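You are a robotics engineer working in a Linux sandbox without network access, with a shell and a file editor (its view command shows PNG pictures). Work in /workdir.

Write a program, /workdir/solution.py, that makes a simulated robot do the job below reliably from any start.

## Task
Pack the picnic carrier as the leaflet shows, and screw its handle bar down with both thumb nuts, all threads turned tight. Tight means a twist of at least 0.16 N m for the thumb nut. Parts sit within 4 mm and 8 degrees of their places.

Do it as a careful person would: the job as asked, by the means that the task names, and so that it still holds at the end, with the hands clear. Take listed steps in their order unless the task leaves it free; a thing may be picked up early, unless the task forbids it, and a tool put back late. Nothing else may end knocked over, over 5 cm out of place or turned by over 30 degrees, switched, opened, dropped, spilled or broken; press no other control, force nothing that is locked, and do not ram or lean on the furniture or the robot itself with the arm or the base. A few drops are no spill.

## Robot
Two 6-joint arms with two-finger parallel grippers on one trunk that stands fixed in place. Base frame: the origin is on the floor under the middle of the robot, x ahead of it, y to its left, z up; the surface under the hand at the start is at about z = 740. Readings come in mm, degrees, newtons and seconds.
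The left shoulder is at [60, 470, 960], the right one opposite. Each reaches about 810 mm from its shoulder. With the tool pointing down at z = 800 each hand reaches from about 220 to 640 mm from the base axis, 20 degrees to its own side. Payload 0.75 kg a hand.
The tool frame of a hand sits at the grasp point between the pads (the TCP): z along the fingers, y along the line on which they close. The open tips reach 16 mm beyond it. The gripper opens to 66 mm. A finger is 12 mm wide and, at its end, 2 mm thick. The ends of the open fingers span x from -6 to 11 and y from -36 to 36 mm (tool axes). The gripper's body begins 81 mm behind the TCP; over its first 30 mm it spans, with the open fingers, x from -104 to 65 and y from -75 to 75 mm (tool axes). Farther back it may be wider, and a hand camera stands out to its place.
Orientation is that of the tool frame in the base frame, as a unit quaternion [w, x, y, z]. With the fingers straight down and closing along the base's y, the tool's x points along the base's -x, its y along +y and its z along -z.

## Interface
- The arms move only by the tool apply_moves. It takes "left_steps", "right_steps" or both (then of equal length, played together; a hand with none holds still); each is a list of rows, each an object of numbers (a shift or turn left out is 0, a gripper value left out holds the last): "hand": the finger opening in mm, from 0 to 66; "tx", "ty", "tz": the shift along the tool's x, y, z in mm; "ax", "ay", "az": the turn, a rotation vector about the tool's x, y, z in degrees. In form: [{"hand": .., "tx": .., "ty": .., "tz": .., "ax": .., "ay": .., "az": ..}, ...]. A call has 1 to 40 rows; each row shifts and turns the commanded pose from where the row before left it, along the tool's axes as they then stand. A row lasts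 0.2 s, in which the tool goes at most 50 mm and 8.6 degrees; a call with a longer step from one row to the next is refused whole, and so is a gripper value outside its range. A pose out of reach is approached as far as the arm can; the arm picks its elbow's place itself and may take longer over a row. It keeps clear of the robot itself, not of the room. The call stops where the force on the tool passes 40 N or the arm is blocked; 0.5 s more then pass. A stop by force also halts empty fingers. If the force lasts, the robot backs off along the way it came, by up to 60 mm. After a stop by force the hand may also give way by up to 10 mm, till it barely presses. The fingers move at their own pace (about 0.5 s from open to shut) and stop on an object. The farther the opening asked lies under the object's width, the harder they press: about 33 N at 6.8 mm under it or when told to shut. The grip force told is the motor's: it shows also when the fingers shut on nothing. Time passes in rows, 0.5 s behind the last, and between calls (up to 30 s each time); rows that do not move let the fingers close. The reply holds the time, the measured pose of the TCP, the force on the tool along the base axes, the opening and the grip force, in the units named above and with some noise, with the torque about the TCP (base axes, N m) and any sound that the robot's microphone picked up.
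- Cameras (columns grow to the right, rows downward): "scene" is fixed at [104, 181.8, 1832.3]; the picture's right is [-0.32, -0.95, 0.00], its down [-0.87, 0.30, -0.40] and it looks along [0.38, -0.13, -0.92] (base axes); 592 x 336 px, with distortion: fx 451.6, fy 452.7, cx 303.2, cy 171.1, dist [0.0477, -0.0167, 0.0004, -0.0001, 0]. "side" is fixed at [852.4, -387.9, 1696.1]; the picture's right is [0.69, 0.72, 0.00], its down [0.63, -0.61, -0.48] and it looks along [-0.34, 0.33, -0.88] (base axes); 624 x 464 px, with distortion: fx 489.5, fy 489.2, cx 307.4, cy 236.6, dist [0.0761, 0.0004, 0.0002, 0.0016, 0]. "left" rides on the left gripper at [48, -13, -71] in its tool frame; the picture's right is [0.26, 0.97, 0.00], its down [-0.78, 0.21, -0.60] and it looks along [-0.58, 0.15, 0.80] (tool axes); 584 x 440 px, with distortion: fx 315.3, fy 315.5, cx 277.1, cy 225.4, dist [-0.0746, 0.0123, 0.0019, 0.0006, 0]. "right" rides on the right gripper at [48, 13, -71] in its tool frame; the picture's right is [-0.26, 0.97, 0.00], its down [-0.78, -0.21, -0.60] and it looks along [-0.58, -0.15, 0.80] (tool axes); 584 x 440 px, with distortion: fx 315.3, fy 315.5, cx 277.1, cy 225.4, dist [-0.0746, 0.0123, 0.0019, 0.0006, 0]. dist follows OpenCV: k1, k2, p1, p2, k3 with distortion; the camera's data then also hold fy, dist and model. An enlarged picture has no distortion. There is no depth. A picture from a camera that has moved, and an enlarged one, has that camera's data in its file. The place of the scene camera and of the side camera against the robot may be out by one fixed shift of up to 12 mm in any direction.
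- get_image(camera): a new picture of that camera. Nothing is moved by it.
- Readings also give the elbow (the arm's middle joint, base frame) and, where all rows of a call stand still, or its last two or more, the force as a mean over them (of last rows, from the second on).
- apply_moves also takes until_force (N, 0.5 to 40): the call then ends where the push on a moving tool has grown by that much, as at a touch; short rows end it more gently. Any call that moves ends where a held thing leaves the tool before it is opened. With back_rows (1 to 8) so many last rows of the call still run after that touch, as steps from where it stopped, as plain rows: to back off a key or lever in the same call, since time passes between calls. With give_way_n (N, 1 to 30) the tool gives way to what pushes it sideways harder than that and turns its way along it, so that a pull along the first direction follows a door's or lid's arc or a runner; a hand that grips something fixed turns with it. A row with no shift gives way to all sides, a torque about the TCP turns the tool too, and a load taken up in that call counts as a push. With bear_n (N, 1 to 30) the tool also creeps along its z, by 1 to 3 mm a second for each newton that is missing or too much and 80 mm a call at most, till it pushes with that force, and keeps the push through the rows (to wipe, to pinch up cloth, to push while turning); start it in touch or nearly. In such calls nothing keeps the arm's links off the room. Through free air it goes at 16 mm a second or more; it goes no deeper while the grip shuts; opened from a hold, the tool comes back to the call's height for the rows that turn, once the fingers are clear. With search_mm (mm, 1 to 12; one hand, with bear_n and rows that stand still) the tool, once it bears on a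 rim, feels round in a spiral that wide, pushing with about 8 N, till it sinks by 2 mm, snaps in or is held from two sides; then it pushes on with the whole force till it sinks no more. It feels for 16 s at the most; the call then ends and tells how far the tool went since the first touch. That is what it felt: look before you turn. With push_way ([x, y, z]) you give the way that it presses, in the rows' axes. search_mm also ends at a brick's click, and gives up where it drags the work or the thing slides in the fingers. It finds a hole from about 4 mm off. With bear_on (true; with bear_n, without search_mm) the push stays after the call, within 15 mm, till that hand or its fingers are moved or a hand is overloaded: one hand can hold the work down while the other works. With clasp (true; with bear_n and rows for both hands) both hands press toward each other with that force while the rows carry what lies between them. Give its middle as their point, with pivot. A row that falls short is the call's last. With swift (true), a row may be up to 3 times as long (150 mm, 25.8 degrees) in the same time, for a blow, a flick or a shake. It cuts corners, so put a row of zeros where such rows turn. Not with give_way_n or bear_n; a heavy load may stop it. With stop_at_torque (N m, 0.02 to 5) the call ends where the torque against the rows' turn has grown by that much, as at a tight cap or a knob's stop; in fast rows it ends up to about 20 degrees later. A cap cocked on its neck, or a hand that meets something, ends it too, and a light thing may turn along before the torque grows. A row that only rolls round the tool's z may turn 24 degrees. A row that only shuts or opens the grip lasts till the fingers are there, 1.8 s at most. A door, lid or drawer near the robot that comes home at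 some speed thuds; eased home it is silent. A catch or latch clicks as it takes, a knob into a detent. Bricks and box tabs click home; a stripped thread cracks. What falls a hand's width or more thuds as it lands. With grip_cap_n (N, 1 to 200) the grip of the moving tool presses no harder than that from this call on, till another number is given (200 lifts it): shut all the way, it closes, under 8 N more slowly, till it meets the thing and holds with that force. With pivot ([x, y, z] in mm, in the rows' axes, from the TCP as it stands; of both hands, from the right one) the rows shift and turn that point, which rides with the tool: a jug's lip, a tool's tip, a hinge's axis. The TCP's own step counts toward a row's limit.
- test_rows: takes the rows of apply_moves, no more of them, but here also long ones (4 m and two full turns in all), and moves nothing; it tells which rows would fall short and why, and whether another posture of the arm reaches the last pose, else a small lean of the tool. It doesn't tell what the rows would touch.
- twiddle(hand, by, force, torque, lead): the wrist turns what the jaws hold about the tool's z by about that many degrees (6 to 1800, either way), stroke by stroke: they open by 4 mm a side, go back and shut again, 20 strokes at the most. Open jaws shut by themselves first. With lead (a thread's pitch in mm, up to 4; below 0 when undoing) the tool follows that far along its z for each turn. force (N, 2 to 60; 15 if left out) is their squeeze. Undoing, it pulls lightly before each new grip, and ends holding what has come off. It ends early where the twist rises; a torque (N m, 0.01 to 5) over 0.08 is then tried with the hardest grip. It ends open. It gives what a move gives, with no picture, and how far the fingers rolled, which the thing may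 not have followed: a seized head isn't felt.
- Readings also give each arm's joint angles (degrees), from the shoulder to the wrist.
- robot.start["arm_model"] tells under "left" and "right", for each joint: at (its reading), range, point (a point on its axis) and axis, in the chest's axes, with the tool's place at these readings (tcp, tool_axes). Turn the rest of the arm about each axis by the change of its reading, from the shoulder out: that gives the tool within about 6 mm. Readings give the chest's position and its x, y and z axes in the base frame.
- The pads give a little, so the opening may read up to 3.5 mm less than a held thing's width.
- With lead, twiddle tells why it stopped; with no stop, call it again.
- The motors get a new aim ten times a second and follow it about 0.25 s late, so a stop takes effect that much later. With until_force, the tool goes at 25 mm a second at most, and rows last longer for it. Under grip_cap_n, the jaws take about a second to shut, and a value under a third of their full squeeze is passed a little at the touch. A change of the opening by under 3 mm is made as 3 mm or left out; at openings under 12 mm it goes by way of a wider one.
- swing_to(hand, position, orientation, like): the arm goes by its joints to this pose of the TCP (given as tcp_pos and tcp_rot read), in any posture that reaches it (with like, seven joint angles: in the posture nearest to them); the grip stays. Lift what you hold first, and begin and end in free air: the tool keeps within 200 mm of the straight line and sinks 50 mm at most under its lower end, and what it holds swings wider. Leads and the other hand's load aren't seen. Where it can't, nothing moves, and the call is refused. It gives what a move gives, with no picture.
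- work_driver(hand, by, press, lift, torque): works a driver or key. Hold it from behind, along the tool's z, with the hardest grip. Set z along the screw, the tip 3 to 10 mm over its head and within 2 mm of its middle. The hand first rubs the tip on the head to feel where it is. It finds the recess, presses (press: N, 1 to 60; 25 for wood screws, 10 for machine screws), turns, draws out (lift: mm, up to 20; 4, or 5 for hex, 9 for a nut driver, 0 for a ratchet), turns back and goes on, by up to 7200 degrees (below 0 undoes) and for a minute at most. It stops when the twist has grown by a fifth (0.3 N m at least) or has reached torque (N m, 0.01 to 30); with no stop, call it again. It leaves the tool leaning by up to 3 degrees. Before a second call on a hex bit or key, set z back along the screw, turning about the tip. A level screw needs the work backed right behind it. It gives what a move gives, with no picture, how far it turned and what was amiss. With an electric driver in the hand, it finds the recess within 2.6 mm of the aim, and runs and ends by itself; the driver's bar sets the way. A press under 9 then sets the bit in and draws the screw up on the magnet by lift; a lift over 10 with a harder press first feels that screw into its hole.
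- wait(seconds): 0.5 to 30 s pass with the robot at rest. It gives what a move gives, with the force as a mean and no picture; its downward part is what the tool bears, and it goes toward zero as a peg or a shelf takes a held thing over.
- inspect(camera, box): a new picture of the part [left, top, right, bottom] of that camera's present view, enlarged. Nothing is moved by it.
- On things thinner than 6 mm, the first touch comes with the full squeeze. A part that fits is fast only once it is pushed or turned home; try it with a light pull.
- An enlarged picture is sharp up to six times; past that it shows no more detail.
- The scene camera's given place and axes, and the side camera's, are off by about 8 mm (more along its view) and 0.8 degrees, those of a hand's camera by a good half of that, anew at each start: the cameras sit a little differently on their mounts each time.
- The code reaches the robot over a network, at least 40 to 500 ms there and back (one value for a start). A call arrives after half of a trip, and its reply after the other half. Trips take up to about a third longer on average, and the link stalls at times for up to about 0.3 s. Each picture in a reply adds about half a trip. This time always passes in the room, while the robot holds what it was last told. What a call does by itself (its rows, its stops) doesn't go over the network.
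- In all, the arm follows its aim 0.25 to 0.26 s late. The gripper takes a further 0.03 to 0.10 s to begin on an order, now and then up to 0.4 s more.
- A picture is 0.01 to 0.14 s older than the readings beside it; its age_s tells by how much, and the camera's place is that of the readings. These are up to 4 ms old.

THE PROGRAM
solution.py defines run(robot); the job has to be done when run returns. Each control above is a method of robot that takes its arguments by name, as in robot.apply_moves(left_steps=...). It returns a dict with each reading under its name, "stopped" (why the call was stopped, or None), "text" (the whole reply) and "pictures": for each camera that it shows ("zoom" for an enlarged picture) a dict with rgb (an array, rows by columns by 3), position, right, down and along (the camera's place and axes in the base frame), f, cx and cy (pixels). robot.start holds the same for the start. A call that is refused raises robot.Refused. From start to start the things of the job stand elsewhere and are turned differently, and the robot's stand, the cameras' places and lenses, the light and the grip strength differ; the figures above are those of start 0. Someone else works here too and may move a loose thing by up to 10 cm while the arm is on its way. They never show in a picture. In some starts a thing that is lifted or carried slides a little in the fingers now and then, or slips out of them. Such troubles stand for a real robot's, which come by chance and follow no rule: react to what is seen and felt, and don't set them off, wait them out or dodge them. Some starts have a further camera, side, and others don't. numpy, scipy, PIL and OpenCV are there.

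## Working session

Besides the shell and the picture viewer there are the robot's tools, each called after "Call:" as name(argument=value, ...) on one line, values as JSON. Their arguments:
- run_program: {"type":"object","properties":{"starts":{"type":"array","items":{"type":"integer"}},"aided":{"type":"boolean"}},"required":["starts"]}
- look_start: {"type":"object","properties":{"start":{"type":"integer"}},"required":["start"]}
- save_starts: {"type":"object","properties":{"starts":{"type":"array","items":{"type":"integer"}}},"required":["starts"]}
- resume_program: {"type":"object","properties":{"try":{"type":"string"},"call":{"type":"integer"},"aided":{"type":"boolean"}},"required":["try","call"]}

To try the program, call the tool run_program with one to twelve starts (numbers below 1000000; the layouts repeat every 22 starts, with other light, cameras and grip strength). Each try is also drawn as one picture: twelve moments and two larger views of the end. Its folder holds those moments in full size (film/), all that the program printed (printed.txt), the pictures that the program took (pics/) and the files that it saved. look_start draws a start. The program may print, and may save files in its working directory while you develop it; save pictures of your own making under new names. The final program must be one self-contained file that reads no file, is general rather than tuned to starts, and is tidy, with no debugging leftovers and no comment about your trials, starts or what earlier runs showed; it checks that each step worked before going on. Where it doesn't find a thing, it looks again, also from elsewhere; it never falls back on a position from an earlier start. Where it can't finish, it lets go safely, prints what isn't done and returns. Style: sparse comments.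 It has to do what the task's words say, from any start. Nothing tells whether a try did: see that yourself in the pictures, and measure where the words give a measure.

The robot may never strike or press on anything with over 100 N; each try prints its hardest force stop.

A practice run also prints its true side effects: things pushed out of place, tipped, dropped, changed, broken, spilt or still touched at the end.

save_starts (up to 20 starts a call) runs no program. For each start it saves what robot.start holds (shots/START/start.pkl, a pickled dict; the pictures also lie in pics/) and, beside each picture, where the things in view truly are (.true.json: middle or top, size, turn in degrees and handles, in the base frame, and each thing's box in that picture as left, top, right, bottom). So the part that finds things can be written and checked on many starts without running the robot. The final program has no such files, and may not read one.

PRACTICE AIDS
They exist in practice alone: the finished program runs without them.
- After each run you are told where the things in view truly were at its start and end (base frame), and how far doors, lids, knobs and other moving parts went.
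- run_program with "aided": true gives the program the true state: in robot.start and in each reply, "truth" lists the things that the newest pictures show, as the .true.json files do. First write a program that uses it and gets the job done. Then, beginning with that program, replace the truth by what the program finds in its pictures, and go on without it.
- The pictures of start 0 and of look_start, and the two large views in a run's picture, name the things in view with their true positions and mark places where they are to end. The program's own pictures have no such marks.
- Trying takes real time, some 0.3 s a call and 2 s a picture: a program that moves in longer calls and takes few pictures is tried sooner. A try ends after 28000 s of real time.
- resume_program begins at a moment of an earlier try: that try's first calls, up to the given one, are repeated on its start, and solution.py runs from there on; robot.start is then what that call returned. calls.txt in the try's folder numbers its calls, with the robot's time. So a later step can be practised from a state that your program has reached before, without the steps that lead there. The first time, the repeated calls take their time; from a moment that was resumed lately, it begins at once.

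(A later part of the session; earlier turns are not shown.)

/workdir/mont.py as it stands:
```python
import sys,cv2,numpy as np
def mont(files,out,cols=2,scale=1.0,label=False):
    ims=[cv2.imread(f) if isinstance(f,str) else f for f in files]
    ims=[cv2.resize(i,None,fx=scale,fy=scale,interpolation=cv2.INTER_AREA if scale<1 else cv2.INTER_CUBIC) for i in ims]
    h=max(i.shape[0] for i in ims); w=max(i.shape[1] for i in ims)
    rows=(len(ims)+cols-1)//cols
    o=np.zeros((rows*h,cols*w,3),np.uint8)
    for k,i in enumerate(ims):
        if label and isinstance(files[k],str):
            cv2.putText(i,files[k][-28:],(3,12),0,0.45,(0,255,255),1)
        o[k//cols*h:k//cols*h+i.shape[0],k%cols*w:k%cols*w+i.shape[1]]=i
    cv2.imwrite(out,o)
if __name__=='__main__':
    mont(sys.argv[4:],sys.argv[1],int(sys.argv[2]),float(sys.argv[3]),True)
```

```bash
cd /workdir && cat lay.py; echo ----; cat dev/off.py; echo ----; cat dev/main.py; ls runs/055_start125 runs/056_start20 | head -40; tail -5 runs/056_start20/printed.txt
```

```text
import json,pickle,glob,numpy as np,cv2
def things(s):
    T={}
    for f in sorted(glob.glob(f'shots/{s}/pics/000_*.true.json')):
        for t in json.load(open(f))['things']:
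            T[(t['name'],tuple(t['centre']))]=t
    return list(T.values())
if __name__=='__main__':
    for s in (0,22,1,23):
        print(s,[(t['name'][:7],t['centre'][:2],t['yaw']) for t in things(s)][:4])
    print([ (s,list(pickle.load(open(f'shots/{s}/start.pkl','rb'))['pictures'])) for s in list(range(20))+list(range(22,42)) if len(pickle.load(open(f'shots/{s}/start.pkl','rb'))['pictures'])!=4])
    for s in list(range(20))+list(range(22,42)):
        for t in things(s):
            if t['name']=='leaflet': print(s,t)
    ims=[]
    k=0.3
    for s in range(20):
        im=np.full((int(750*k),int(1400*k),3),255,np.uint8)
        P=lambda x,y:(int((700-y)*k),int((900-x)*k))
        for sy in (470,-470):
            cv2.circle(im,P(60,sy),int(590*k),(200,200,0),1); cv2.circle(im,P(60,sy),int(690*k),(220,220,220),1)
        for t in things(s):
            c=np.array(t['centre'][:2]);a=np.radians(t['yaw']);R=np.array([[np.cos(a),-np.sin(a)],[np.sin(a),np.cos(a)]])
            w,h=t['size'][0]/2,t['size'][1]/2
            col={'sake cup':(0,0,255),'thumb nut':(0,180,220),'sake flask':(120,120,120),'spice shaker':(0,120,120),'cross divider':(0,0,160),'green tier':(0,160,0),'pink tier':(200,100,255)}.get(t['name'],(0,0,0))
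            if w<25: cv2.circle(im,P(*c),int(w*k),col,-1)
            else: cv2.polylines(im,[np.array([P(*(c+R@[i*w,j*h])) for i,j in((1,1),(1,-1),(-1,-1),(-1,1))])],True,col,1)
            if t['name']=='carrier frame': cv2.circle(im,P(*(c+R@[50,0])),6,(0,0,255),1)
        cv2.putText(im,str(s),(5,20),0,0.6,(0,0,0),1);cv2.rectangle(im,(0,0),im.shape[1::-1],(0,0,0),1)
        ims.append(im)
    from mont import mont
    mont(ims,'/tmp/m.png',4)
----
import sys,glob,pickle,os,json
os.environ['OMP_NUM_THREADS']='1'
sys.path[:0]=['/workdir']
exec(compile(''.join(open(f).read() for f in sorted(glob.glob('/workdir/src/[a-y]_*.py')))+open('/workdir/dev/main.py').read(),'/workdir/solution.py','exec'))
from mont import mont
NAME={'carrier frame':'frame','cross divider':'divider','tier lid':'lid','sake flask':'flask','sake cup':'cup','spice shaker':'shaker','handle bar':'bar','thumb nut':'nut'}
def truth_pose(t): return level([*t['centre'][:2],TABLE],t['yaw'])
def shape_of(k):
    if isinstance(k,list): return Group([(shape_of(s),T) for s,T in k])
    if isinstance(k,float): return finger_shape(round(k,1))
    return SHAPES[k] if k in SHAPES else Shape(HAND) if k=='hand' else Shape([FOREARM])
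def shots_of(run):
    out=pickle.load(open(glob.glob(f'/workdir/runs/{run}*/shots.pkl')[0],'rb'))
    for s in out:
        v=View.__new__(View); v.__dict__.update(s['view']); v.bodies=[(shape_of(k),T,m) for k,T,m in s['bodies']]
        s['get']=lambda v=v:(lambda w:(setattr(w,'rgb',cv2.imdecode(w.jpg,1).astype(np.float32)),w)[1])(copy.copy(v))
    return out
def plots(cells,cols,xl,yl,size=(300,230),out='/tmp/m.png'):
    ims=[]
    for title,series in cells:
        im=np.full((size[1],size[0],3),255,np.uint8)
        f=lambda x,y:(int((x-xl[0])/(xl[1]-xl[0])*size[0]),int((yl[1]-y)/(yl[1]-yl[0])*size[1]))
        for g in np.arange(-4,4.1,.5): cv2.line(im,f(xl[0],g),f(xl[1],g),(0,0,0) if g==0 else (215,215,215)); cv2.line(im,f(g,yl[0]),f(g,yl[1]),(0,0,0) if g==0 else (215,215,215))
        for xs,ys,col in series:
            for x,y in zip(xs,ys): cv2.circle(im,f(x,y),1,col,-1)
        cv2.putText(im,title,(3,14),0,.45,(0,0,0)); cv2.rectangle(im,(0,0),(size[0]-1,size[1]-1),(0,0,0)); ims.append(im)
    cv2.imwrite(out,np.vstack([np.hstack(ims[i:i+cols]) for i in range(0,len(ims),cols)]))
----


import pickle, time, traceback, base64, zlib
np.set_printoptions(precision=2, suppress=True, linewidth=200)
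RESUMED = False
OUT = functools.lru_cache(None)(lambda: open('trace.txt', 'w'))
LOG, NSHOT, T0 = [], [0], time.time()
class Rec:
    def __init__(s, robot): s.r = robot; s.start = robot.start; s.Refused = robot.Refused; LOG.append(('start', {}, {k: v for k, v in robot.start.items() if k != 'pictures'}))
    def __getattr__(s, name):
        def f(**k):
            r = getattr(s.r, name)(**k)
            LOG.append((name, k, {**r, 'pictures': {c: {**p, 'rgb': p['rgb'].shape} for c, p in r.get('pictures', {}).items()}})); return r
        return f
def overlay(view, items, k=1):
    im = cv2.resize(view.rgb[..., ::-1].clip(0, 255).astype(np.uint8), None, fx=k, fy=k, interpolation=cv2.INTER_CUBIC)
    for n, (shape, T) in enumerate(items):
        for u in view.pixels(put(T, view.outline(shape, T)[0])):
            cv2.circle(im, tuple(((u + .5) * k * 16 - 8).astype(int)), 8, [(255, 255, 0), (255, 0, 255), (0, 255, 0)][n % 3], -1, cv2.LINE_AA, 4)
    return im
def trace(*a, show=None, view=None, items=(), quiet=False):
    n = len(LOG) - 1 + BASE_CALL
    print(n, *[f'{x:.2f}' if isinstance(x, (float, np.floating)) else x for x in a], file=OUT(), flush=True)
    if show: keep(n, show, view, items); NSHOT[0] += 1; cv2.imwrite(f'o{n:04d}_{NSHOT[0] % 10}{show}.jpg', overlay(view, items), [1, 88])
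SHOTS, JOB = [], []
def name_of(shape):
    if isinstance(shape, Group): return [(name_of(s), T) for s, T in shape.members]
    return next((k for k, v in SHAPES.items() if v is shape), None) or ('hand' if shape.solids is HAND else 'forearm' if shape.solids[0] is FOREARM else float(2 * (shape.solids[0].corners[:, 1].min() + 0.1)))
def keep(n, show, view, items):
    d = {k: v for k, v in view.__dict__.items() if k not in ('rgb', 'bodies')}
    d['jpg'] = cv2.imencode('.jpg', view.rgb.clip(0, 255).astype(np.uint8), [1, 96, cv2.IMWRITE_JPEG_SAMPLING_FACTOR, cv2.IMWRITE_JPEG_SAMPLING_FACTOR_444])[1]
    SHOTS.append(dict(n=n, show=show, view=d, bodies=[(name_of(s), T, m) for s, T, m in view.bodies], items=[(name_of(s), T) for s, T in items],
                      things=[(t.name, t.T, t.seat, t.held, t.lost) for t in JOB[0].things()]))
def state_of(job):
    return dict(arms=[{k: v for k, v in a.__dict__.items() if k not in ('robot', 'both', 'load')} for a in job.arms],
        things=[{k: v for k, v in t.__dict__.items() if k in ('T', 'seat', 'lost', 'not_at', 'tight', 'shaken')} for t in [job.frame, job.leaflet] + job.parts],
        cams={k: v.T for k, v in job.cameras.items()}, desk=job.desk, x=job.calibration.x, places=job.calibration.places,
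        mounts=[job.calibration.mounts[a] for a in job.arms], sights=[(job.arms.index(s[0]), *s[1:]) for s in job.calibration.sights],
        pics={k: {**p, 'rgb': p['rgb'].shape} for k, p in job.robot.start['pictures'].items()}, call=len(LOG) - 1 + BASE_CALL,
        start={k: job.robot.start[k] for k in ('arm_model', 'chest position')})
def checkpoint(job, tag):
    print('=====', len(LOG) - 1 + BASE_CALL, tag, f'real {time.time() - T0:.0f}', file=OUT(), flush=True)
    pickle.dump(state_of(job), open(f'cp{len(LOG) - 1 + BASE_CALL:04d}.pkl', 'wb'))
def restore(robot, st):
    last = dict(robot.start)
    robot.start = {**last, **st['start'], 'pictures': {k: {**p, 'rgb': np.zeros(p['rgb'], np.uint8)} for k, p in st['pics'].items()}}
    for a in st['arms']:
        s = a['side']
        for k, v in ((s + '_tcp_rot', [1, 0, 0, 0]), (s + '_tcp_pos', [0, 0, 0]), (s + '_finger_gap', 0), (s + '_wrist_torque', [0, 0, 0]), (s + '_joint angles', [])): robot.start.setdefault(k, v)
    job = Job(robot)
    for a, d in zip(job.arms, st['arms']): a.__dict__.update(d)
    for t, d in zip([job.frame, job.leaflet] + job.parts, st['things']): t.__dict__.update(d)
    for k, T in st['cams'].items(): job.cameras[k].T = T
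    job.desk = st.get('desk', DESK)
    c = job.calibration; c.x, c.places, c.mounts = st['x'], st['places'], dict(zip(job.arms, st['mounts']))
    c.sights = [(job.arms[s[0]], *s[1:]) for s in st['sights']]
    return job
BASE_CALL = 0
def resume(self):
    if len(self.calibration.places) < 2 and not self.packed():
        self.place_frame()
    self.finish()
def run(robot):
    global RESUMED, BASE_CALL
    robot = Rec(robot)
    try:
        if 'STATE' in globals():
            st = pickle.loads(zlib.decompress(base64.b64decode(STATE))); job = restore(robot, st); RESUMED = True; BASE_CALL = st['call']
        else: job = Job(robot)
        JOB.append(job); (resume if RESUMED else Job.work)(job); print('FINISHED', f'real {time.time() - T0:.0f}')
    except Exception as e: traceback.print_exc(file=OUT()); OUT().flush(); print(repr(e)); job.withdraw()
    finally:
        import resource; print('RSS', resource.getrusage(0).ru_maxrss // 1024, 'calls', len(LOG), 'time', next(r['time'] for _, _, r in LOG[::-1] if 'time' in r))
        pickle.dump(LOG, open('log.pkl', 'wb')); pickle.dump(SHOTS, open('shots.pkl', 'wb'))
        print('END', job.undone())
runs/055_start125:
calls.txt
cp0056.pkl
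film
film.png
log.pkl
o0014_1search.jpg
o0056_2reg.jpg
o0056_3search.jpg
o0059_4spot.jpg
o0063_5spot.jpg
o0067_6near.jpg
o0074_7spot.jpg
o0078_8near.jpg
o0086_9spot.jpg
o0089_0near.jpg
o0097_1spot.jpg
o0101_2near.jpg
o0111_3spot.jpg
o0114_4near.jpg
o0122_5spot.jpg
o0125_6near.jpg
o0135_7spot.jpg
o0140_8near.jpg
o0147_9spot.jpg
o0151_0near.jpg
o0159_1spot.jpg
o0162_2near.jpg
o0169_3spot.jpg
o0172_4near.jpg
o0179_5spot.jpg
o0182_6near.jpg
pics
printed.txt
shots.pkl
solution.py
trace.txt

runs/056_start20:
calls.txt
Starting the step over: the nut is not as it was.
Starting the step over: the nut is not as it was.
IndexError('list index out of range')
RSS 274 calls 370 time 681.0
END ['green tier', 'divider', 'white tier', 'pink tier', 'lid', 'shaker', 'flask', 'flask', 'cup', 'cup', 'bar', 'nut', 'nut']
```

```bash
cd /workdir && cat src/f_plan.py src/g_cell.py
```

```text
HAND = [box(-31, 25, -75, 75, -104, -65), box(25, 67, -25, 25, -92, -66), box(-105, -25, -27, 27, -140, -84),
        box(-30, 30, -30, 30, -230, -104)]
FOREARM = box(-35, 35, -35, 35, 0, 330)
TRUNK = np.mgrid[130:191:20, -640:641:8, 842:843].reshape(3, -1).T


def bodies_of(arm):
    F, T = (arm.base @ link for link in arm.links(arm.q + arm.zero))
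    return [(finger_shape(arm.gap), T, 1.0), (Shape(HAND), T, 2.0), (Shape([FOREARM]), F, 5.0)]


def shadow(P):
    """Points round the outline that P has from above."""
    rim = P[ConvexHull(P[:, :2]).vertices] * [1, 1, 0]
    return np.vstack([np.linspace(a, b, int(norm(b - a) / 20) + 1, False) for a, b in zip(rim, np.roll(rim, 1, 0))])


class Thing:
    """T is its pose in the room, held that in the hand, seat that in the carrier. Once shaken, it may have fallen over."""

    def __init__(self, name, T=None):
        self.name, self.kind, self.T = name, name.split()[-1], T
        self.shape = SHAPES[self.kind]
        self.held = self.grip = self.seat = self.crown_of = None
        self.hull, self.not_at = Block(self.shape.corners), []
        self.lost, self.shaken, self.tight = T is None, False, False
        self.marks = {colour: np.array(P, float) for colour, P in MARKS[name].items()}
        self.radius, self.height = norm(self.shape.corners[:, :2], axis=1).max(), self.shape.corners[:, 2].max()
        self.footprint = shadow(self.shape.corners)

    def lose(self):
        self.lost = self.shaken = True

    @property
    def state(self):
        return 'fallen ' + self.kind if tilt_of(self.T) > 45 else self.kind

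    def holds(self, p, margin=8.0):
        return (self.hull.planes @ np.r_[put(inv(self.T), p), 1]).max() < margin

    @property
    def crown(self):
        """Points all over what shows from above."""
        if self.crown_of is None or np.abs(self.crown_of - self.T).max() > 0.01:
            corners, back = put(self.T, self.shape.corners), inv(self.T)
            low, high = corners.min(0), corners.max(0)
            step = 6 if (high - low).max() < 300 else 15
            sky = np.mgrid[low[0]:high[0]:step, low[1]:high[1]:step, high[2] + 1:high[2] + 2].reshape(3, -1).T
            drop = self.shape.hit(put(back, sky), np.tile(-back[:3, 2], (len(sky), 1)), 0)
            edges = put(self.T, self.shape.edges(put(back, self.T[:3, 3] + 1e4 * Z), step / 2)[0])
            points = np.vstack([edges, sky[drop < 1e4] - drop[drop < 1e4, None] * Z])
            points = points[np.argsort(-points[:, 2])]
            self.crown_points = points[np.unique(np.round(points[:, :2] / 3), axis=0, return_index=True)[1]]
            self.crown_of = self.T.copy()
        return self.crown_points


def rise_over(blocks, T, points, margin):
    """How far the blocks at T have to rise to pass over the points."""
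    rise, back = 0.0, inv(T)
    for block in blocks:
        corners = put(T, block.corners)
        low, high = corners.min(0) - margin, corners.max(0) + margin
        near = points[(points > low).all(1) & (points[:, 0] < high[0]) & (points[:, 1] < high[1])]
        if len(near):
            enter, leave = block.span(put(back, near), -back[None, :3, 2], margin)
            rise = max(rise, leave[enter < leave].max(initial=0))
    return rise


def rise_of_hand(T, gap, points, margin):
    return max(rise_over(finger_shape(round(gap)).solids, T, points, margin), rise_over(HAND, T, points, margin + 3))


def raised(arm, T, target, points):
    """The tool pose T raised over the points. A leaning hand dips as it rises, to keep the target in its camera's view."""
    sight, up = target - put(T, arm.eye[:3, 3]), Z * rise_of_hand(T, 66, points, 10)
    dip = np.degrees(np.cross(unit(sight), unit(sight - up))) * (T[2, 2] > -0.8)
    T = nudged(T, np.r_[up, dip])
    return shifted(T, Z * rise_of_hand(T, 66, points, 10))


def over_table(blocks, T):
    return min((block.corners @ T[2, :3]).min() for block in blocks) + T[2, 3] - TABLE


def rise_of(arm, q, gap, points, margin, load=None):
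    F, T = (arm.base @ link for link in arm.links(q + arm.zero))
    rise = max(rise_of_hand(T, gap, points, margin), rise_over([FOREARM], F, points, margin + 10))
    if load is None:
        return rise
    return max(rise, rise_over([load.hull], T @ load.held, points, margin), margin - over_table([load.hull], T @ load.held))


def tightness(T, gap, points):
    """The cost of the hand coming straight down to T among the points."""
    if over_table(HAND, T) < 7 or over_table(finger_shape(round(gap)).solids, T) < 1.5:
        return np.inf
    for margin, cost in ((1.5, np.inf), (3, 7), (4.5, 3), (7, 1.2), (10, 0.4)):
        if rise_of_hand(T, gap, points, margin):
            return cost
    return 0.0


def strain(arm, T):
    """How awkward the postures for the tool poses T are."""
    q = arm.joints(T)
    over = np.stack([(45 - q[..., 2]) / 12, np.abs(q[..., 3]) / 45, (np.abs(q[..., 5]) - 110) / 35, (q[..., 4] - 110) / 10,
                     (30 - q[..., 4]) / 10, (q[..., 2] - 140) / 10, (q[..., 1] - 77) / 1.5])
    return np.where(arm.reaches(q), np.square(np.maximum(over, 0)).sum(0), np.inf)


class Grip:
    """A way to hold a thing: G is the tool's pose in the thing's axes; the fingers close along the bearing."""

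    def __init__(self, point, bearing, tilt, width, room=20, cost=0.0, pad=(3, 0, 10), cant=0.0, ease=1):
        R = spin(2, bearing - 90.0) @ spin(0, cant) @ spin(1, 180.0 + tilt)
        self.G, self.pad, self.tilt, self.width = pose(point - R @ pad, R), np.array(pad, float), np.hypot(tilt, cant), width
        self.opening, self.cost = min(width + room, 66), cost + (self.tilt / 20 / ease) ** 2


# To turn a part upright: its width, and where along its axis it is held from its top's side and from its foot's.
RIGHTING = {'fallen flask': (44, 55, 45), 'fallen shaker': (28, 45, 30),
            'fallen cup': (40.5, 13, 10), 'fallen nut': (27, 10, 7.3)}
# To push a flat part over from its side: where the fingertips start, before its foot, aside and above the table.
PUSHES = {'bar': (42, 80, 20), 'tier': (70, 0, 92), 'divider': (55, 0, 25)}


@functools.lru_cache(None)
def grips_on(kind):
    """Rows of grips that differ only by the thing's symmetry."""
    tilts = (0, 10, -10, 20, -20, 30, -30, 42, -42, 54, -54)

    def around(step, point, width, tilts=tilts, start=0, span=360, **options):
        return [[Grip(spin(2, float(a)) @ point, a + start, tilt, width, **options) for a in range(0, span, step)]
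                for tilt in tilts]

    def stretched(height, width):
        """For a low thing at the end of the arm's reach: with the camera just over the table, at last with the very tips."""
        return (around(15, (0, 0, height), width, (-48, -54), pad=(4.5, 0, 12))
                + around(15, (0, 0, height - 4), width - 1, (-54,), cost=10, pad=(4.5, 0, 19.5)))

    if kind in RIGHTING:
        width, *heights = RIGHTING[kind]
        rows = [row for tilt in (42, 48, 54, 70, 90, 110, 132, 138)
                for row in around(15, (0, 0, heights[tilt > 90]), width, (tilt, -tilt), room=12, pad=(3, 0, 12), ease=3)]
    elif kind == 'frame':
        rows = [[Grip((5.5, 0, 18 + abs(tilt) / 16), a, tilt, 5.3)] for a in (0, 180) for tilt in tilts]
        rows += [[Grip((x, 0, 152), a, tilt, 10.8, cost=6)] for x in (POST, -POST) for a in (0, 180) for tilt in tilts]
    elif kind == 'tier':
        rows = around(90, (52.55, 0, 30), 4.8) + around(90, (52.55, 0, 30), 4.8, start=180)
    elif kind == 'divider':
        rows = around(90, (0, 22, 22), 3.9, room=16) + around(90, (0, 22, 22), 3.9, start=180, room=16)
    elif kind == 'lid':
        rows = [row for start in (0, 30, 60) for row in around(90, (0, 0, 20), 23, start=start)]
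    elif kind == 'bar':
        rows = around(180, (0, 0, 41), 10.8, start=90)
        rows += [row for cant in (15, -15, 30, -30) for row in around(180, (0, 0, 42.5), 10.8, tilts[:5], 90, cost=3, cant=cant)]
    elif kind == 'shaker':
        rows = around(15, (0, 0, 64), 28) + around(15, (0, 0, 76.5), 8.6, (-14,), room=12, cost=1, pad=(3, 0, 13))
    elif kind == 'nut':
        rows = around(15, (0, 0, 9.5), 27, (0,), pad=(0.5, 0, 10)) + around(15, (0, 0, 10.5), 27, tilts[1:-2])
        rows += stretched(12.5, 27)
    elif kind == 'cup':
        rows = around(15, (0, 0, 14), 41, tilts[:-2]) + stretched(15, 41)
    else:
        rows = around(15, (0, 0, 103), 25)
    return np.array(rows)


def of_grips(kind, name):
    return np.array([[getattr(grip, name) for grip in row] for row in grips_on(kind)])


def strains(arms, kind, poses):
    """The costs of all grips on a thing at the poses, by pose, arm, row and grip. A lying thing is best taken by its sides."""
    G = of_grips(kind, 'G')
    costs = np.full((len(poses), len(arms), *G.shape[:2]), np.inf)
    for k in range(0, len(poses), 200):
        some = poses[k:k + 200, None, None]
        T = some @ G
        cant = np.abs(T[..., 2, 1]) * (np.abs(some[..., 2, 2]) < 0.5)
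        fine = (T[..., 2, 2] < -0.55) & (cant < 0.55)
        for a, arm in enumerate(arms):
            costs[k:k + 200, a][fine] = strain(arm, T[fine]) + 40 * cant[fine] ** 2
    return costs


def fitting_costs(arms, kind):
    """Things are fitted best with the hand upright, a nut only so, and a tier with the camera outside its wall."""
    tilt, aside = of_grips(kind, 'tilt'), np.linalg.inv(of_grips(kind, 'G'))[..., 1, 3]
    blind = np.array([(kind == 'tier') & (aside * arm.eye[1, 3] > 0) for arm in arms])
    return np.where(tilt > (0 if kind == 'nut' else 30), np.inf, (tilt / 14) ** 2) + 15 * blind


class Reach:
    """The costs of the grips on a thing at some poses. Obstacles are looked at only when a grip is about to be chosen."""

    def __init__(self, arms, kind, poses, points, fitting=False):
        self.arms, self.kind, self.points, self.fitting = arms, kind, points, fitting
        self.poses = np.reshape(poses, (-1, 4, 4))
        self.costs = strains(arms, kind, self.poses) + (fitting_costs(arms, kind) if fitting else 0)
        self.cost, self.grips = self.costs.min(3), {}

    def add(self, costs):
        """Add a cost for each pose."""
        self.costs += costs[:, None, None, None]
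        self.cost = self.costs.min(3)

    def resolve(self, n, a, row):
        """Find the best grip of a row. True if that was done before."""
        if (n, a, row) in self.grips:
            return True
        arm, costs, best = self.arms[a], self.costs[n, a, row], (np.inf, None)
        for k in np.argsort(costs):
            grip = grips_on(self.kind)[row, k]
            if costs[k] >= best[0]:
                break
            T = self.poses[n] @ grip.G
            cost = costs[k] + tightness(T, grip.width + RELEASE if self.fitting else grip.opening, self.points)
            if cost < best[0] and not rise_over([FOREARM], arm.base @ arm.links(arm.joints(T))[0], self.points, 15):
                best = cost, grip
        self.cost[n, a, row], self.grips[n, a, row] = best
        return False

    def taking_costs(self):
        """By arm and row, at the first pose."""
        for a, row in np.ndindex(self.cost.shape[1:]):
            self.resolve(0, a, row)
        return self.cost[0] + of_grips(self.kind, 'cost')[:, 0]


Transfer = collections.namedtuple('Transfer', 'cost stops arm take leave T')


def relay(source, target, betweens=(), stop_cost=0.0, least=0):
    """The first transfer of the cheapest chain from source to target. betweens: where the thing may stop, last stop first."""
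    taking = of_grips(source.kind, 'cost')[:, 0]
    while True:
        onward, from_stop = [target.cost.min(0, initial=np.inf)], []
        for between in betweens:
            from_stop.append(between.cost + taking + onward[-1] + stop_cost[:, None, None])
            onward.append((between.cost + from_stop[-1].min((1, 2), keepdims=True)).min(0, initial=np.inf))
        totals = source.cost[0] + taking + np.array(onward)
        totals[:least] = np.inf
        stops, a, row = np.unravel_index(totals.argmin(), totals.shape)
        if totals.min() == np.inf:
            return Transfer(np.inf, *[None] * 5)
        chain = [(source, 0, a, row)]
        for between, costs in list(zip(betweens, from_stop))[:stops][::-1]:
            n = (between.cost[:, a, row] + costs.min((1, 2))).argmin()
            chain.append((between, n, a, row))
            a, row = np.unravel_index(costs[n].argmin(), costs[n].shape)
            chain.append((between, n, a, row))
        chain.append((target, target.cost[:, a, row].argmin(), a, row))
        if all([reach.resolve(*at) for reach, *at in chain]):
            (_, *start), (reach, *end) = chain[:2]
            return Transfer(totals.min(), stops, source.arms[start[1]], source.grips[tuple(start)], reach.grips[tuple(end)],
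                            reach.poses[end[0]])


def free_spots(thing, desk, points, keep_off, stance=np.eye(4)):
    """Poses on the desk where the thing could rest, and the cost of putting it down there."""
    spots = np.array([level(p, yaw) for p in grid(np.maximum(desk[0] + 15, (275, -560)), np.minimum(desk[1], (640, 560)), 30)
                      for yaw in range(0, (thing.shape.period or 1) if stance[2, 2] > 0.5 else 360, 30)])
    rim = shadow(put(stance, thing.hull.corners))[:, :2]
    rims = spots[:, None, :2, 3] + np.vstack([rim, rim / 2]) @ np.swapaxes(spots[:, :2, :2], 1, 2)
    room, away = (cKDTree(P[:, :2]).query(rims)[0].min(1) for P in (points, keep_off))
    good = (room > 18) & (away > elbow_room(thing) + 12) & ((rims > desk[0]) & (rims < desk[1])).all((1, 2))
    return spots[good] @ stance, REGRIP + 3 * np.maximum(1 - room[good] / 60, 0)


def elbow_room(thing):
    """How far from the carrier a loose thing has to stand."""
    return 50 if thing.height > 60 else 15


def slide_path(A, B, count):
    yaw = wrap(yaw_of(B) - yaw_of(A))
    return np.array([level(A[:3, 3] + s * (B - A)[:3, 3], yaw_of(A) + s * yaw) for s in np.linspace(0, 1, count)])


def in_the_way(paths, thing):
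    """Whether the frame, moved along the paths, would touch the thing or end too near it."""
    P = (put(thing.T, thing.footprint)[:, :2] - paths[..., None, :2, 3]) @ paths[..., :2, :2]
    gaps = norm(np.maximum(np.abs(P) - [127, 68], 0), axis=-1).min(-1)
    return (gaps.min(-1) < np.clip(gaps[..., 0] - 1, 1, 12)) | (gaps[..., -1] < elbow_room(thing))


@functools.lru_cache(None)
def carrier_before(name):
    """Points over the carrier, in the frame's axes, as it is when this part's turn comes."""
    done = itertools.takewhile(lambda step: step[0] != name, STEPS)
    return np.vstack([Thing('frame', pose()).crown] + [Thing(part, pose(seat)).crown for part, seats in done for seat in seats])


def taking_costs(arms, part, things):
    points = np.vstack([TRUNK] + [thing.crown for thing in things if thing is not part])
    return Reach(arms, part.state, part.T, points).taking_costs()


def choose_station(arms, desk, frame, things):
    """Where the frame stands best for the whole job, counting the work of getting it there."""
< truncated lines 306-625 >
...     fit = other
        trace('spot', thing.name, fit.merit, fit.score, offset(fit.T, thing.T), fit.shown, show='spot', view=finder.view, items=[(thing.shape, fit.T)]) #D
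        if fit.merit < least and hidden:
            return 0
        if fit.merit < least or abs(tilt_of(fit.T) - tilt_of(was)) > 10:
            thing.lose()
            raise Again(f'the {thing.name} is not as it was')
        T = resting(thing.kind, fit.T) if aground(thing.kind, fit.T) else fit.T
        spun = yaw_of(inv(was) @ T)
        thing.T, thing.lost = T @ level((0, 0, 0), wrap(spun, thing.shape.period or 1e-6) - spun), False
        return fit.score

    def see_carrier(self, arm, view, again=True):
        """Correct the carrier's pose by a hand's view, if that shows enough of it."""
        sight = self.furnish(view, self.frame, *self.packed()), self.carrier()
        doubt = np.array([3, 3, 1.5, 0.3, 0.3, 1.2])
        fit = Fit([sight], self.frame.T, doubt, resting('frame', self.frame.T), WIDE[2:])
        if fit.count < 90:
            trace('  carrier hidden', fit.score, fit.count, offset(fit.T, self.frame.T)) #D
            return
        variances, ways = np.linalg.eigh(fit.doubt[:2, :2])
        if variances[1] > 0.6 ** 2:
            # Edges that all run one way don't tell how far along them the carrier stands.
            firm = block_diag(ways @ np.diag([9, 0.01]) @ ways.T, np.diag(doubt[2:] ** 2))
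            fit = Fit([sight], self.frame.T, firm, resting('frame', self.frame.T), WIDE[2:])
        if fit.score < 0.45:
            other = locate(*sight, resting('frame', self.frame.T), 20, doubt * [4, 4, 1, 1, 1, 3], (-4, -2, 0, 2, 4))
            if other.score * min(other.count / fit.count, 1) > max(fit.score + 0.08 + 20 / fit.count, 0.3):
                fit = other
        trace('  carrier', fit.score, fit.count, offset(fit.T, self.frame.T), show='carrier', view=sight[0], items=[(sight[1], fit.T)]) #D
        if fit.score > 0.2:
            self.set_frame(fit.T)
        elif again:
            self.see_carrier(arm, arm.look(), False)
        else:
            self.frame.lost = True
            raise Again('the carrier is not where it was')

    def see_load(self, arm):
        """Measure how the load sits in the fingers, where it may have slid. Returns the view and the fit."""
        view, load = arm.look(), arm.load
        centred = shifted(load.held, -Y * put(load.held @ load.grip.G, load.grip.pad))
        T, R, pad = view.tool @ centred, view.tool[:3, :3], put(view.tool, load.grip.pad)
        L = block_diag(R, R)
        L[:3, 3:] = np.radians(np.cross(R.T, T[:3, 3] - pad)).T
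        sight = self.furnish(view, load), load.shape
        fit = Fit([sight], T, L @ np.diag(np.square([0.8, 0.5, 0.7, 1, 1.2, 1])) @ L.T, None, WIDE)
        # Things swing about the line between the pads; the bar also rolls about its round handle.
        axes, lean = [R[:, 1]] + [T[:3, 0]] * (load.kind == 'bar'), 4 if load.kind in ('shaker', 'bar') else 1.5
        first, loose = fit, L @ np.diag(np.square([4, 0.7, 4, lean, 4, lean])) @ L.T
        for enough, swings in ((0.62, range(-24, 25, 6)), (0.4, [s * a for a in range(30, 91, 6) for s in (1, -1)])):
            if first.score < enough and first.count > 40:
                swung = [pose(pad, turn(axis * a)) @ pose(-pad) @ T for axis in axes for a in swings]
                slid = [start for S in swung for _, start in slide(*sight, S, 16, R.T[[0, 2]], 2)]
                others = [Fit([sight], start, loose, None, WIDE) for start in swung + slid]
                # Things slide along the fingers rather than across them, and seldom swing.
                pads = pose(load.grip.pad)
                slips = [np.abs(offset(inv(view.tool) @ other.T @ inv(load.held) @ pads, pads)) for other in others]
                better = [other for other, slip in zip(others, slips) if other.count > 0.6 * first.count
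                          and other.score > max(fit.score * (1.1 + min(slip[0] / 15 + slip[3] / 100 + slip[4] / 40, 0.35)), 0.36)]
                fit = max(better, key=lambda other: other.count * (other.score - 0.25), default=fit)
        trace('  held', fit.score, fit.count, offset(inv(view.tool) @ fit.T @ load.grip.G @ pose(load.grip.pad), pose(load.grip.pad)), 'gap', arm.gap, show='held', view=sight[0], items=[(load.shape, fit.T)]) #D
        load.T, load.held = fit.T, inv(view.tool) @ fit.T
        return view, fit

    def take(self, arm, thing, grip):
        was = thing.T
        self.travel(arm, raised(arm, was @ grip.G @ pose((15, 0, -85)), put(was @ grip.G, grip.pad), self.points()), 66)
        score = self.spot(arm.look(), thing)
        change = offset(thing.T, was)
        if norm(change[:3]) > 8 or norm(change[3:]) > 5:
            raise Again(f'the {thing.name} stands elsewhere')
        tool, up = thing.T @ grip.G, thing.T[:3, 2] if tilt_of(thing.T) < 45 else Z
        self.travel(arm, shifted(tool, 25 * up), grip.opening, 120.0, 3.0)
        arm.settle(shifted(tool, 25 * up), 1.5, grip.pad, 2)
        view, grazing = self.furnish(arm.look(), thing), grip.tilt > 45 and aground(thing.kind, thing.T)
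        fit = Fit([(view, thing.shape)], thing.T, np.array([2, 2, 1, 0.5, 0.5, 1.5]) * (1 + grazing), None, WIDE)
        trace('  near', thing.name, score, fit.score, fit.count, offset(fit.T, thing.T), show='near', view=view, items=[(thing.shape, fit.T)]) #D
        if fit.count > 20 and fit.score < max(0.16, 0.4 * score):
            raise Again(f'the {thing.name} is no longer under the hand')
        if grazing:
            # From afar, a view along the table tells the distance badly.
            tool = shifted(tool, offset(fit.T, thing.T)[:3])
        if thing.kind in ('shaker', 'frame'):
            arm.move(shifted(tool, 5 * up), 40)
            arm.settle(shifted(tool, 5 * up), 0.8, grip.pad)
        arm.move(tool, 30, learn=False)
        if arm.T[2, 3] > tool[2, 3] + 8:
            raise Again(f'the fingers met something at the {thing.name}')
        if thing is not self.frame:
            arm.settle(tool, 1.0, grip.pad, 5)
        miss = offset(inv(arm.T) @ tool, np.eye(4))
        arm.fingers(0, grip_cap_n=15 if thing.kind in ('cup', 'nut') else 200)
        arm.fingers(0)
        trace('took', thing.name, arm.side, 'tilt', grip.tilt, 'gap', arm.gap, miss, 'q', arm.q.round()) #D
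        if not -4 < arm.gap - grip.width < 2.5 or arm.gap < 1.5:
            raise Again(f'the {thing.name} is not in the fingers')
        arm.load, thing.grip, thing.not_at = thing, grip, []
        thing.held = nudged(np.eye(4), miss * [1, 0, 1, 0, 1, 0]) @ inv(grip.G)

    def let_go(self, arm):
        """Open the fingers a little, draw the hand out upwards and open it wide."""
        arm.load = None
        arm.fingers(min(arm.gap + RELEASE + 1, 66))
        start = arm.T
        rise = max(rise_of_hand(start, 66, self.points(), 8), 60)
        path = within_reach(arm, np.array([shifted(start, Z * up) for up in np.linspace(0, rise, 12)]))
        arm.follow(timed(arm, path, 80.0))
        arm.fingers(66)

    def put_down(self, arm, T, grip):
        """Stand the load on the table at T, coming with this grip. If it meets something on the way down, it is left there."""
        load = arm.load
        T, held = T @ grip.G @ inv(load.grip.G), load.held
        self.travel(arm, shifted(T, 25 * Z) @ inv(held))
        self.see_load(arm)
        tool = T @ inv(load.held)
        if tilt_of(inv(held) @ load.held) > 10 and strain(arm, tool) + tightness(tool, arm.gap + RELEASE, self.points(load)) > 20:
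            raise Again(f'the {load.name} has swung in the fingers')
        with contextlib.suppress(Again):
            arm.move(shifted(tool, 6 * Z), 40)
            arm.move(shifted(tool, -3 * Z), 15, learn=False)
            trace('  down', offset(arm.T @ load.held, T)) #D
            arm.move(arm.T, 15, learn=False)
        load.shaken |= not aground(load.kind, shifted(load.T, -5 * Z))
        self.let_go(arm)
        load.T = resting(load.kind, T)
        self.spot(arm.look(), load)

    def shift(self, thing, transfer):
        self.take(transfer.arm, thing, transfer.take)
        self.put_down(transfer.arm, transfer.T, transfer.leave)

    def unload(self, arm):
        """Put the load on the nearest free spot that the grip allows, upright if it can, or else as it hangs."""
        load = arm.load
        load.shaken = True
        points, turns = self.points(load), np.array([level((0, 0, 0), a) for a in range(0, 360, load.shape.period or 15)])
        for stance in stances(load.kind) + [touching(load.kind, load.T[:3, :3])]:
            spots, cost = free_spots(load, self.desk, points, self.frame.crown, stance)
            tools = spots[:, None] @ turns @ inv(load.held)
            cost = (cost + norm(spots[:, :2, 3] - load.T[:2, 3], axis=1) / 100)[:, None] + strain(arm, tools)
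            cost[tools[..., 2, 2] > -0.4] = np.inf
            for k in np.argsort(cost, None)[:300]:
                tool = tools[np.unravel_index(k, cost.shape)]
                if cost.flat[k] < 25 and tightness(tool, load.grip.width + RELEASE, points) < 1:
                    return self.put_down(arm, tool @ load.held, load.grip)
        raise Trouble(f'there is no room to put the {load.name} down')

    def make_room(self, wanted):
        """Move a loose part that hems the wanted one in, or else the nearest that may. False if there is none to move."""
        tree, gaps = cKDTree(wanted.crown[:, :2]), {}
        for part in (part for part in self.parts if part.seat is None and part is not wanted):
            frees = taking_costs(self.arms, wanted, self.things(part)).min() < np.inf
            gaps[part] = tree.query(part.crown[:, :2])[0].min() - part.height - 100 * frees
        for part in sorted((part for part in gaps if gaps[part] < 30), key=gaps.get):
            points = self.points(part)
            spots, stop_cost = free_spots(part, self.desk, points, self.frame.crown)
            spots = spots[(stop_cost < REGRIP + 2) & (tree.query(spots[:, :2, 3])[0] > part.radius + part.height + 90)]
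            transfer = relay(Reach(self.arms, part.kind, part.T, points), Reach(self.arms, part.kind, spots, points))
            if transfer.arm:
                self.shift(part, transfer)
                return True
        return False

    def advance(self, part, transfer):
        if transfer.arm:
            self.shift(part, transfer)
        elif not self.make_room(part):
            raise Trouble(f'no grip takes the {part.name} where it is')

    def topple(self, part):
        """Push a flat part that stands on its side over onto its foot."""
        (ahead, aside, up), axis = PUSHES[part.kind], part.T[:3, 2]
        ground = level(part.T[:3, 3] - stances(part.kind)[1][:3, 3], np.degrees(np.arctan2(axis[1], axis[0])))
        pushes = []
        for arm, y, bearing, tilt in itertools.product(self.arms, {aside, -aside}, range(0, 360, 45), (0, 20, -20, 35, -35)):
            grips = [Grip((x, y, up), bearing, tilt, 0, pad=(3, 0, 16)) for x in (ahead, ahead - 65)]
            start, end = (ground @ grip.G for grip in grips)
            cost = grips[0].cost + strain(arm, np.array([start, end])).max()
            if cost < 15:
                cost += tightness(start, 0, self.points()) + tightness(end, 0, self.points(part))
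                pushes.append((cost, arm, start, end))
        cost, arm, start, end = min(pushes, key=lambda push: push[0], default=(np.inf, None, None, None))
        trace('topple', part.name, cost, part.T[:3, 3], tilt_of(part.T)) #D
        if cost == np.inf:
            return self.advance(part, Transfer(cost, *[None] * 5))
        self.travel(arm, shifted(start, Z * rise_of_hand(start, 66, self.points(), 10)), 0)
        arm.move(start, 40)
        arm.settle(start, 2.0, tries=3)
        arm.move(end, 25, learn=False)
        self.let_go(arm)
        part.lose()
        self.search([part])

    def put_right(self, part):
        """Stand a part that has dropped on the bare table again, turning it upright a quarter turn at a time."""
        for _ in range(8):
            fallen = bool(tilt_of(part.T) > 45)
            if not fallen and aground(part.kind, part.T):
                return
            if fallen and part.kind in PUSHES:
                self.topple(part)
                continue
            points, kind = self.points(part), part.state
            (spots, cost), (beds, stop_cost) = (free_spots(part, self.desk, points, self.frame.crown, stances(part.kind)[k])
                                                for k in (0, int(fallen)))
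            source, target, between = (Reach(self.arms, kind, poses, points) for poses in (part.T, spots, beds))
            target.add(cost - REGRIP + norm(spots[:, :2, 3] - part.T[:2, 3], axis=1) / 150)
            transfer = relay(source, target, [between] * 2, stop_cost)
            trace('put right', part.name, tilt_of(part.T), transfer.cost, transfer.stops, transfer.arm and transfer.take.tilt) #D
            self.advance(part, transfer)
        raise Trouble(f'the {part.name} can not be stood up')

    def clear_hand(self, arm):
        if arm.load and arm.load is not self.frame:
            arm.move(shifted(arm.T, 25 * Z), 40, learn=False)
        elif arm.load or rise_of_hand(arm.T, 66, self.points(), 5):
            self.let_go(arm)
        arm.sync()
        if arm.load:
            self.unload(arm)

    def recover(self):
        """Get the hands empty and clear, find what is lost and stand up what has fallen."""
        for arm in self.arms:
            if not arm.parked:
                self.clear_hand(arm)
        self.search([self.frame])
        if self.calibration.sights:
            self.search([self.leaflet] + self.parts)
            for part in sorted(self.parts, key=lambda part: -part.T[2, 3]):
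                if part.seat is None:
                    self.put_right(part)

    def persist(self, action, *arguments):
        """Do the action, starting it over after each mishap."""
        for attempt in range(12):
            try:
                if attempt:
                    self.recover()
                return action(*arguments)
            except (Again, ValueError, IndexError, cv2.error, self.robot.Refused) as mishap:
                reason = str(mishap)
                print(f'Starting the step over: {reason}.')
                if not isinstance(mishap, Again): traceback.print_exc(file=OUT()); print('BUG', repr(mishap)) #D
                trace('AGAIN', reason) #D
        raise Trouble(reason)

    def withdraw(self):
        """Put down whatever is held and take the hands away, as far as that can be done."""
        for arm, _ in itertools.product(self.arms, range(3)):
            with contextlib.suppress(Again, Trouble, self.robot.Refused):
                if not arm.parked:
                    self.clear_hand(arm)
                    self.park(arm)
```

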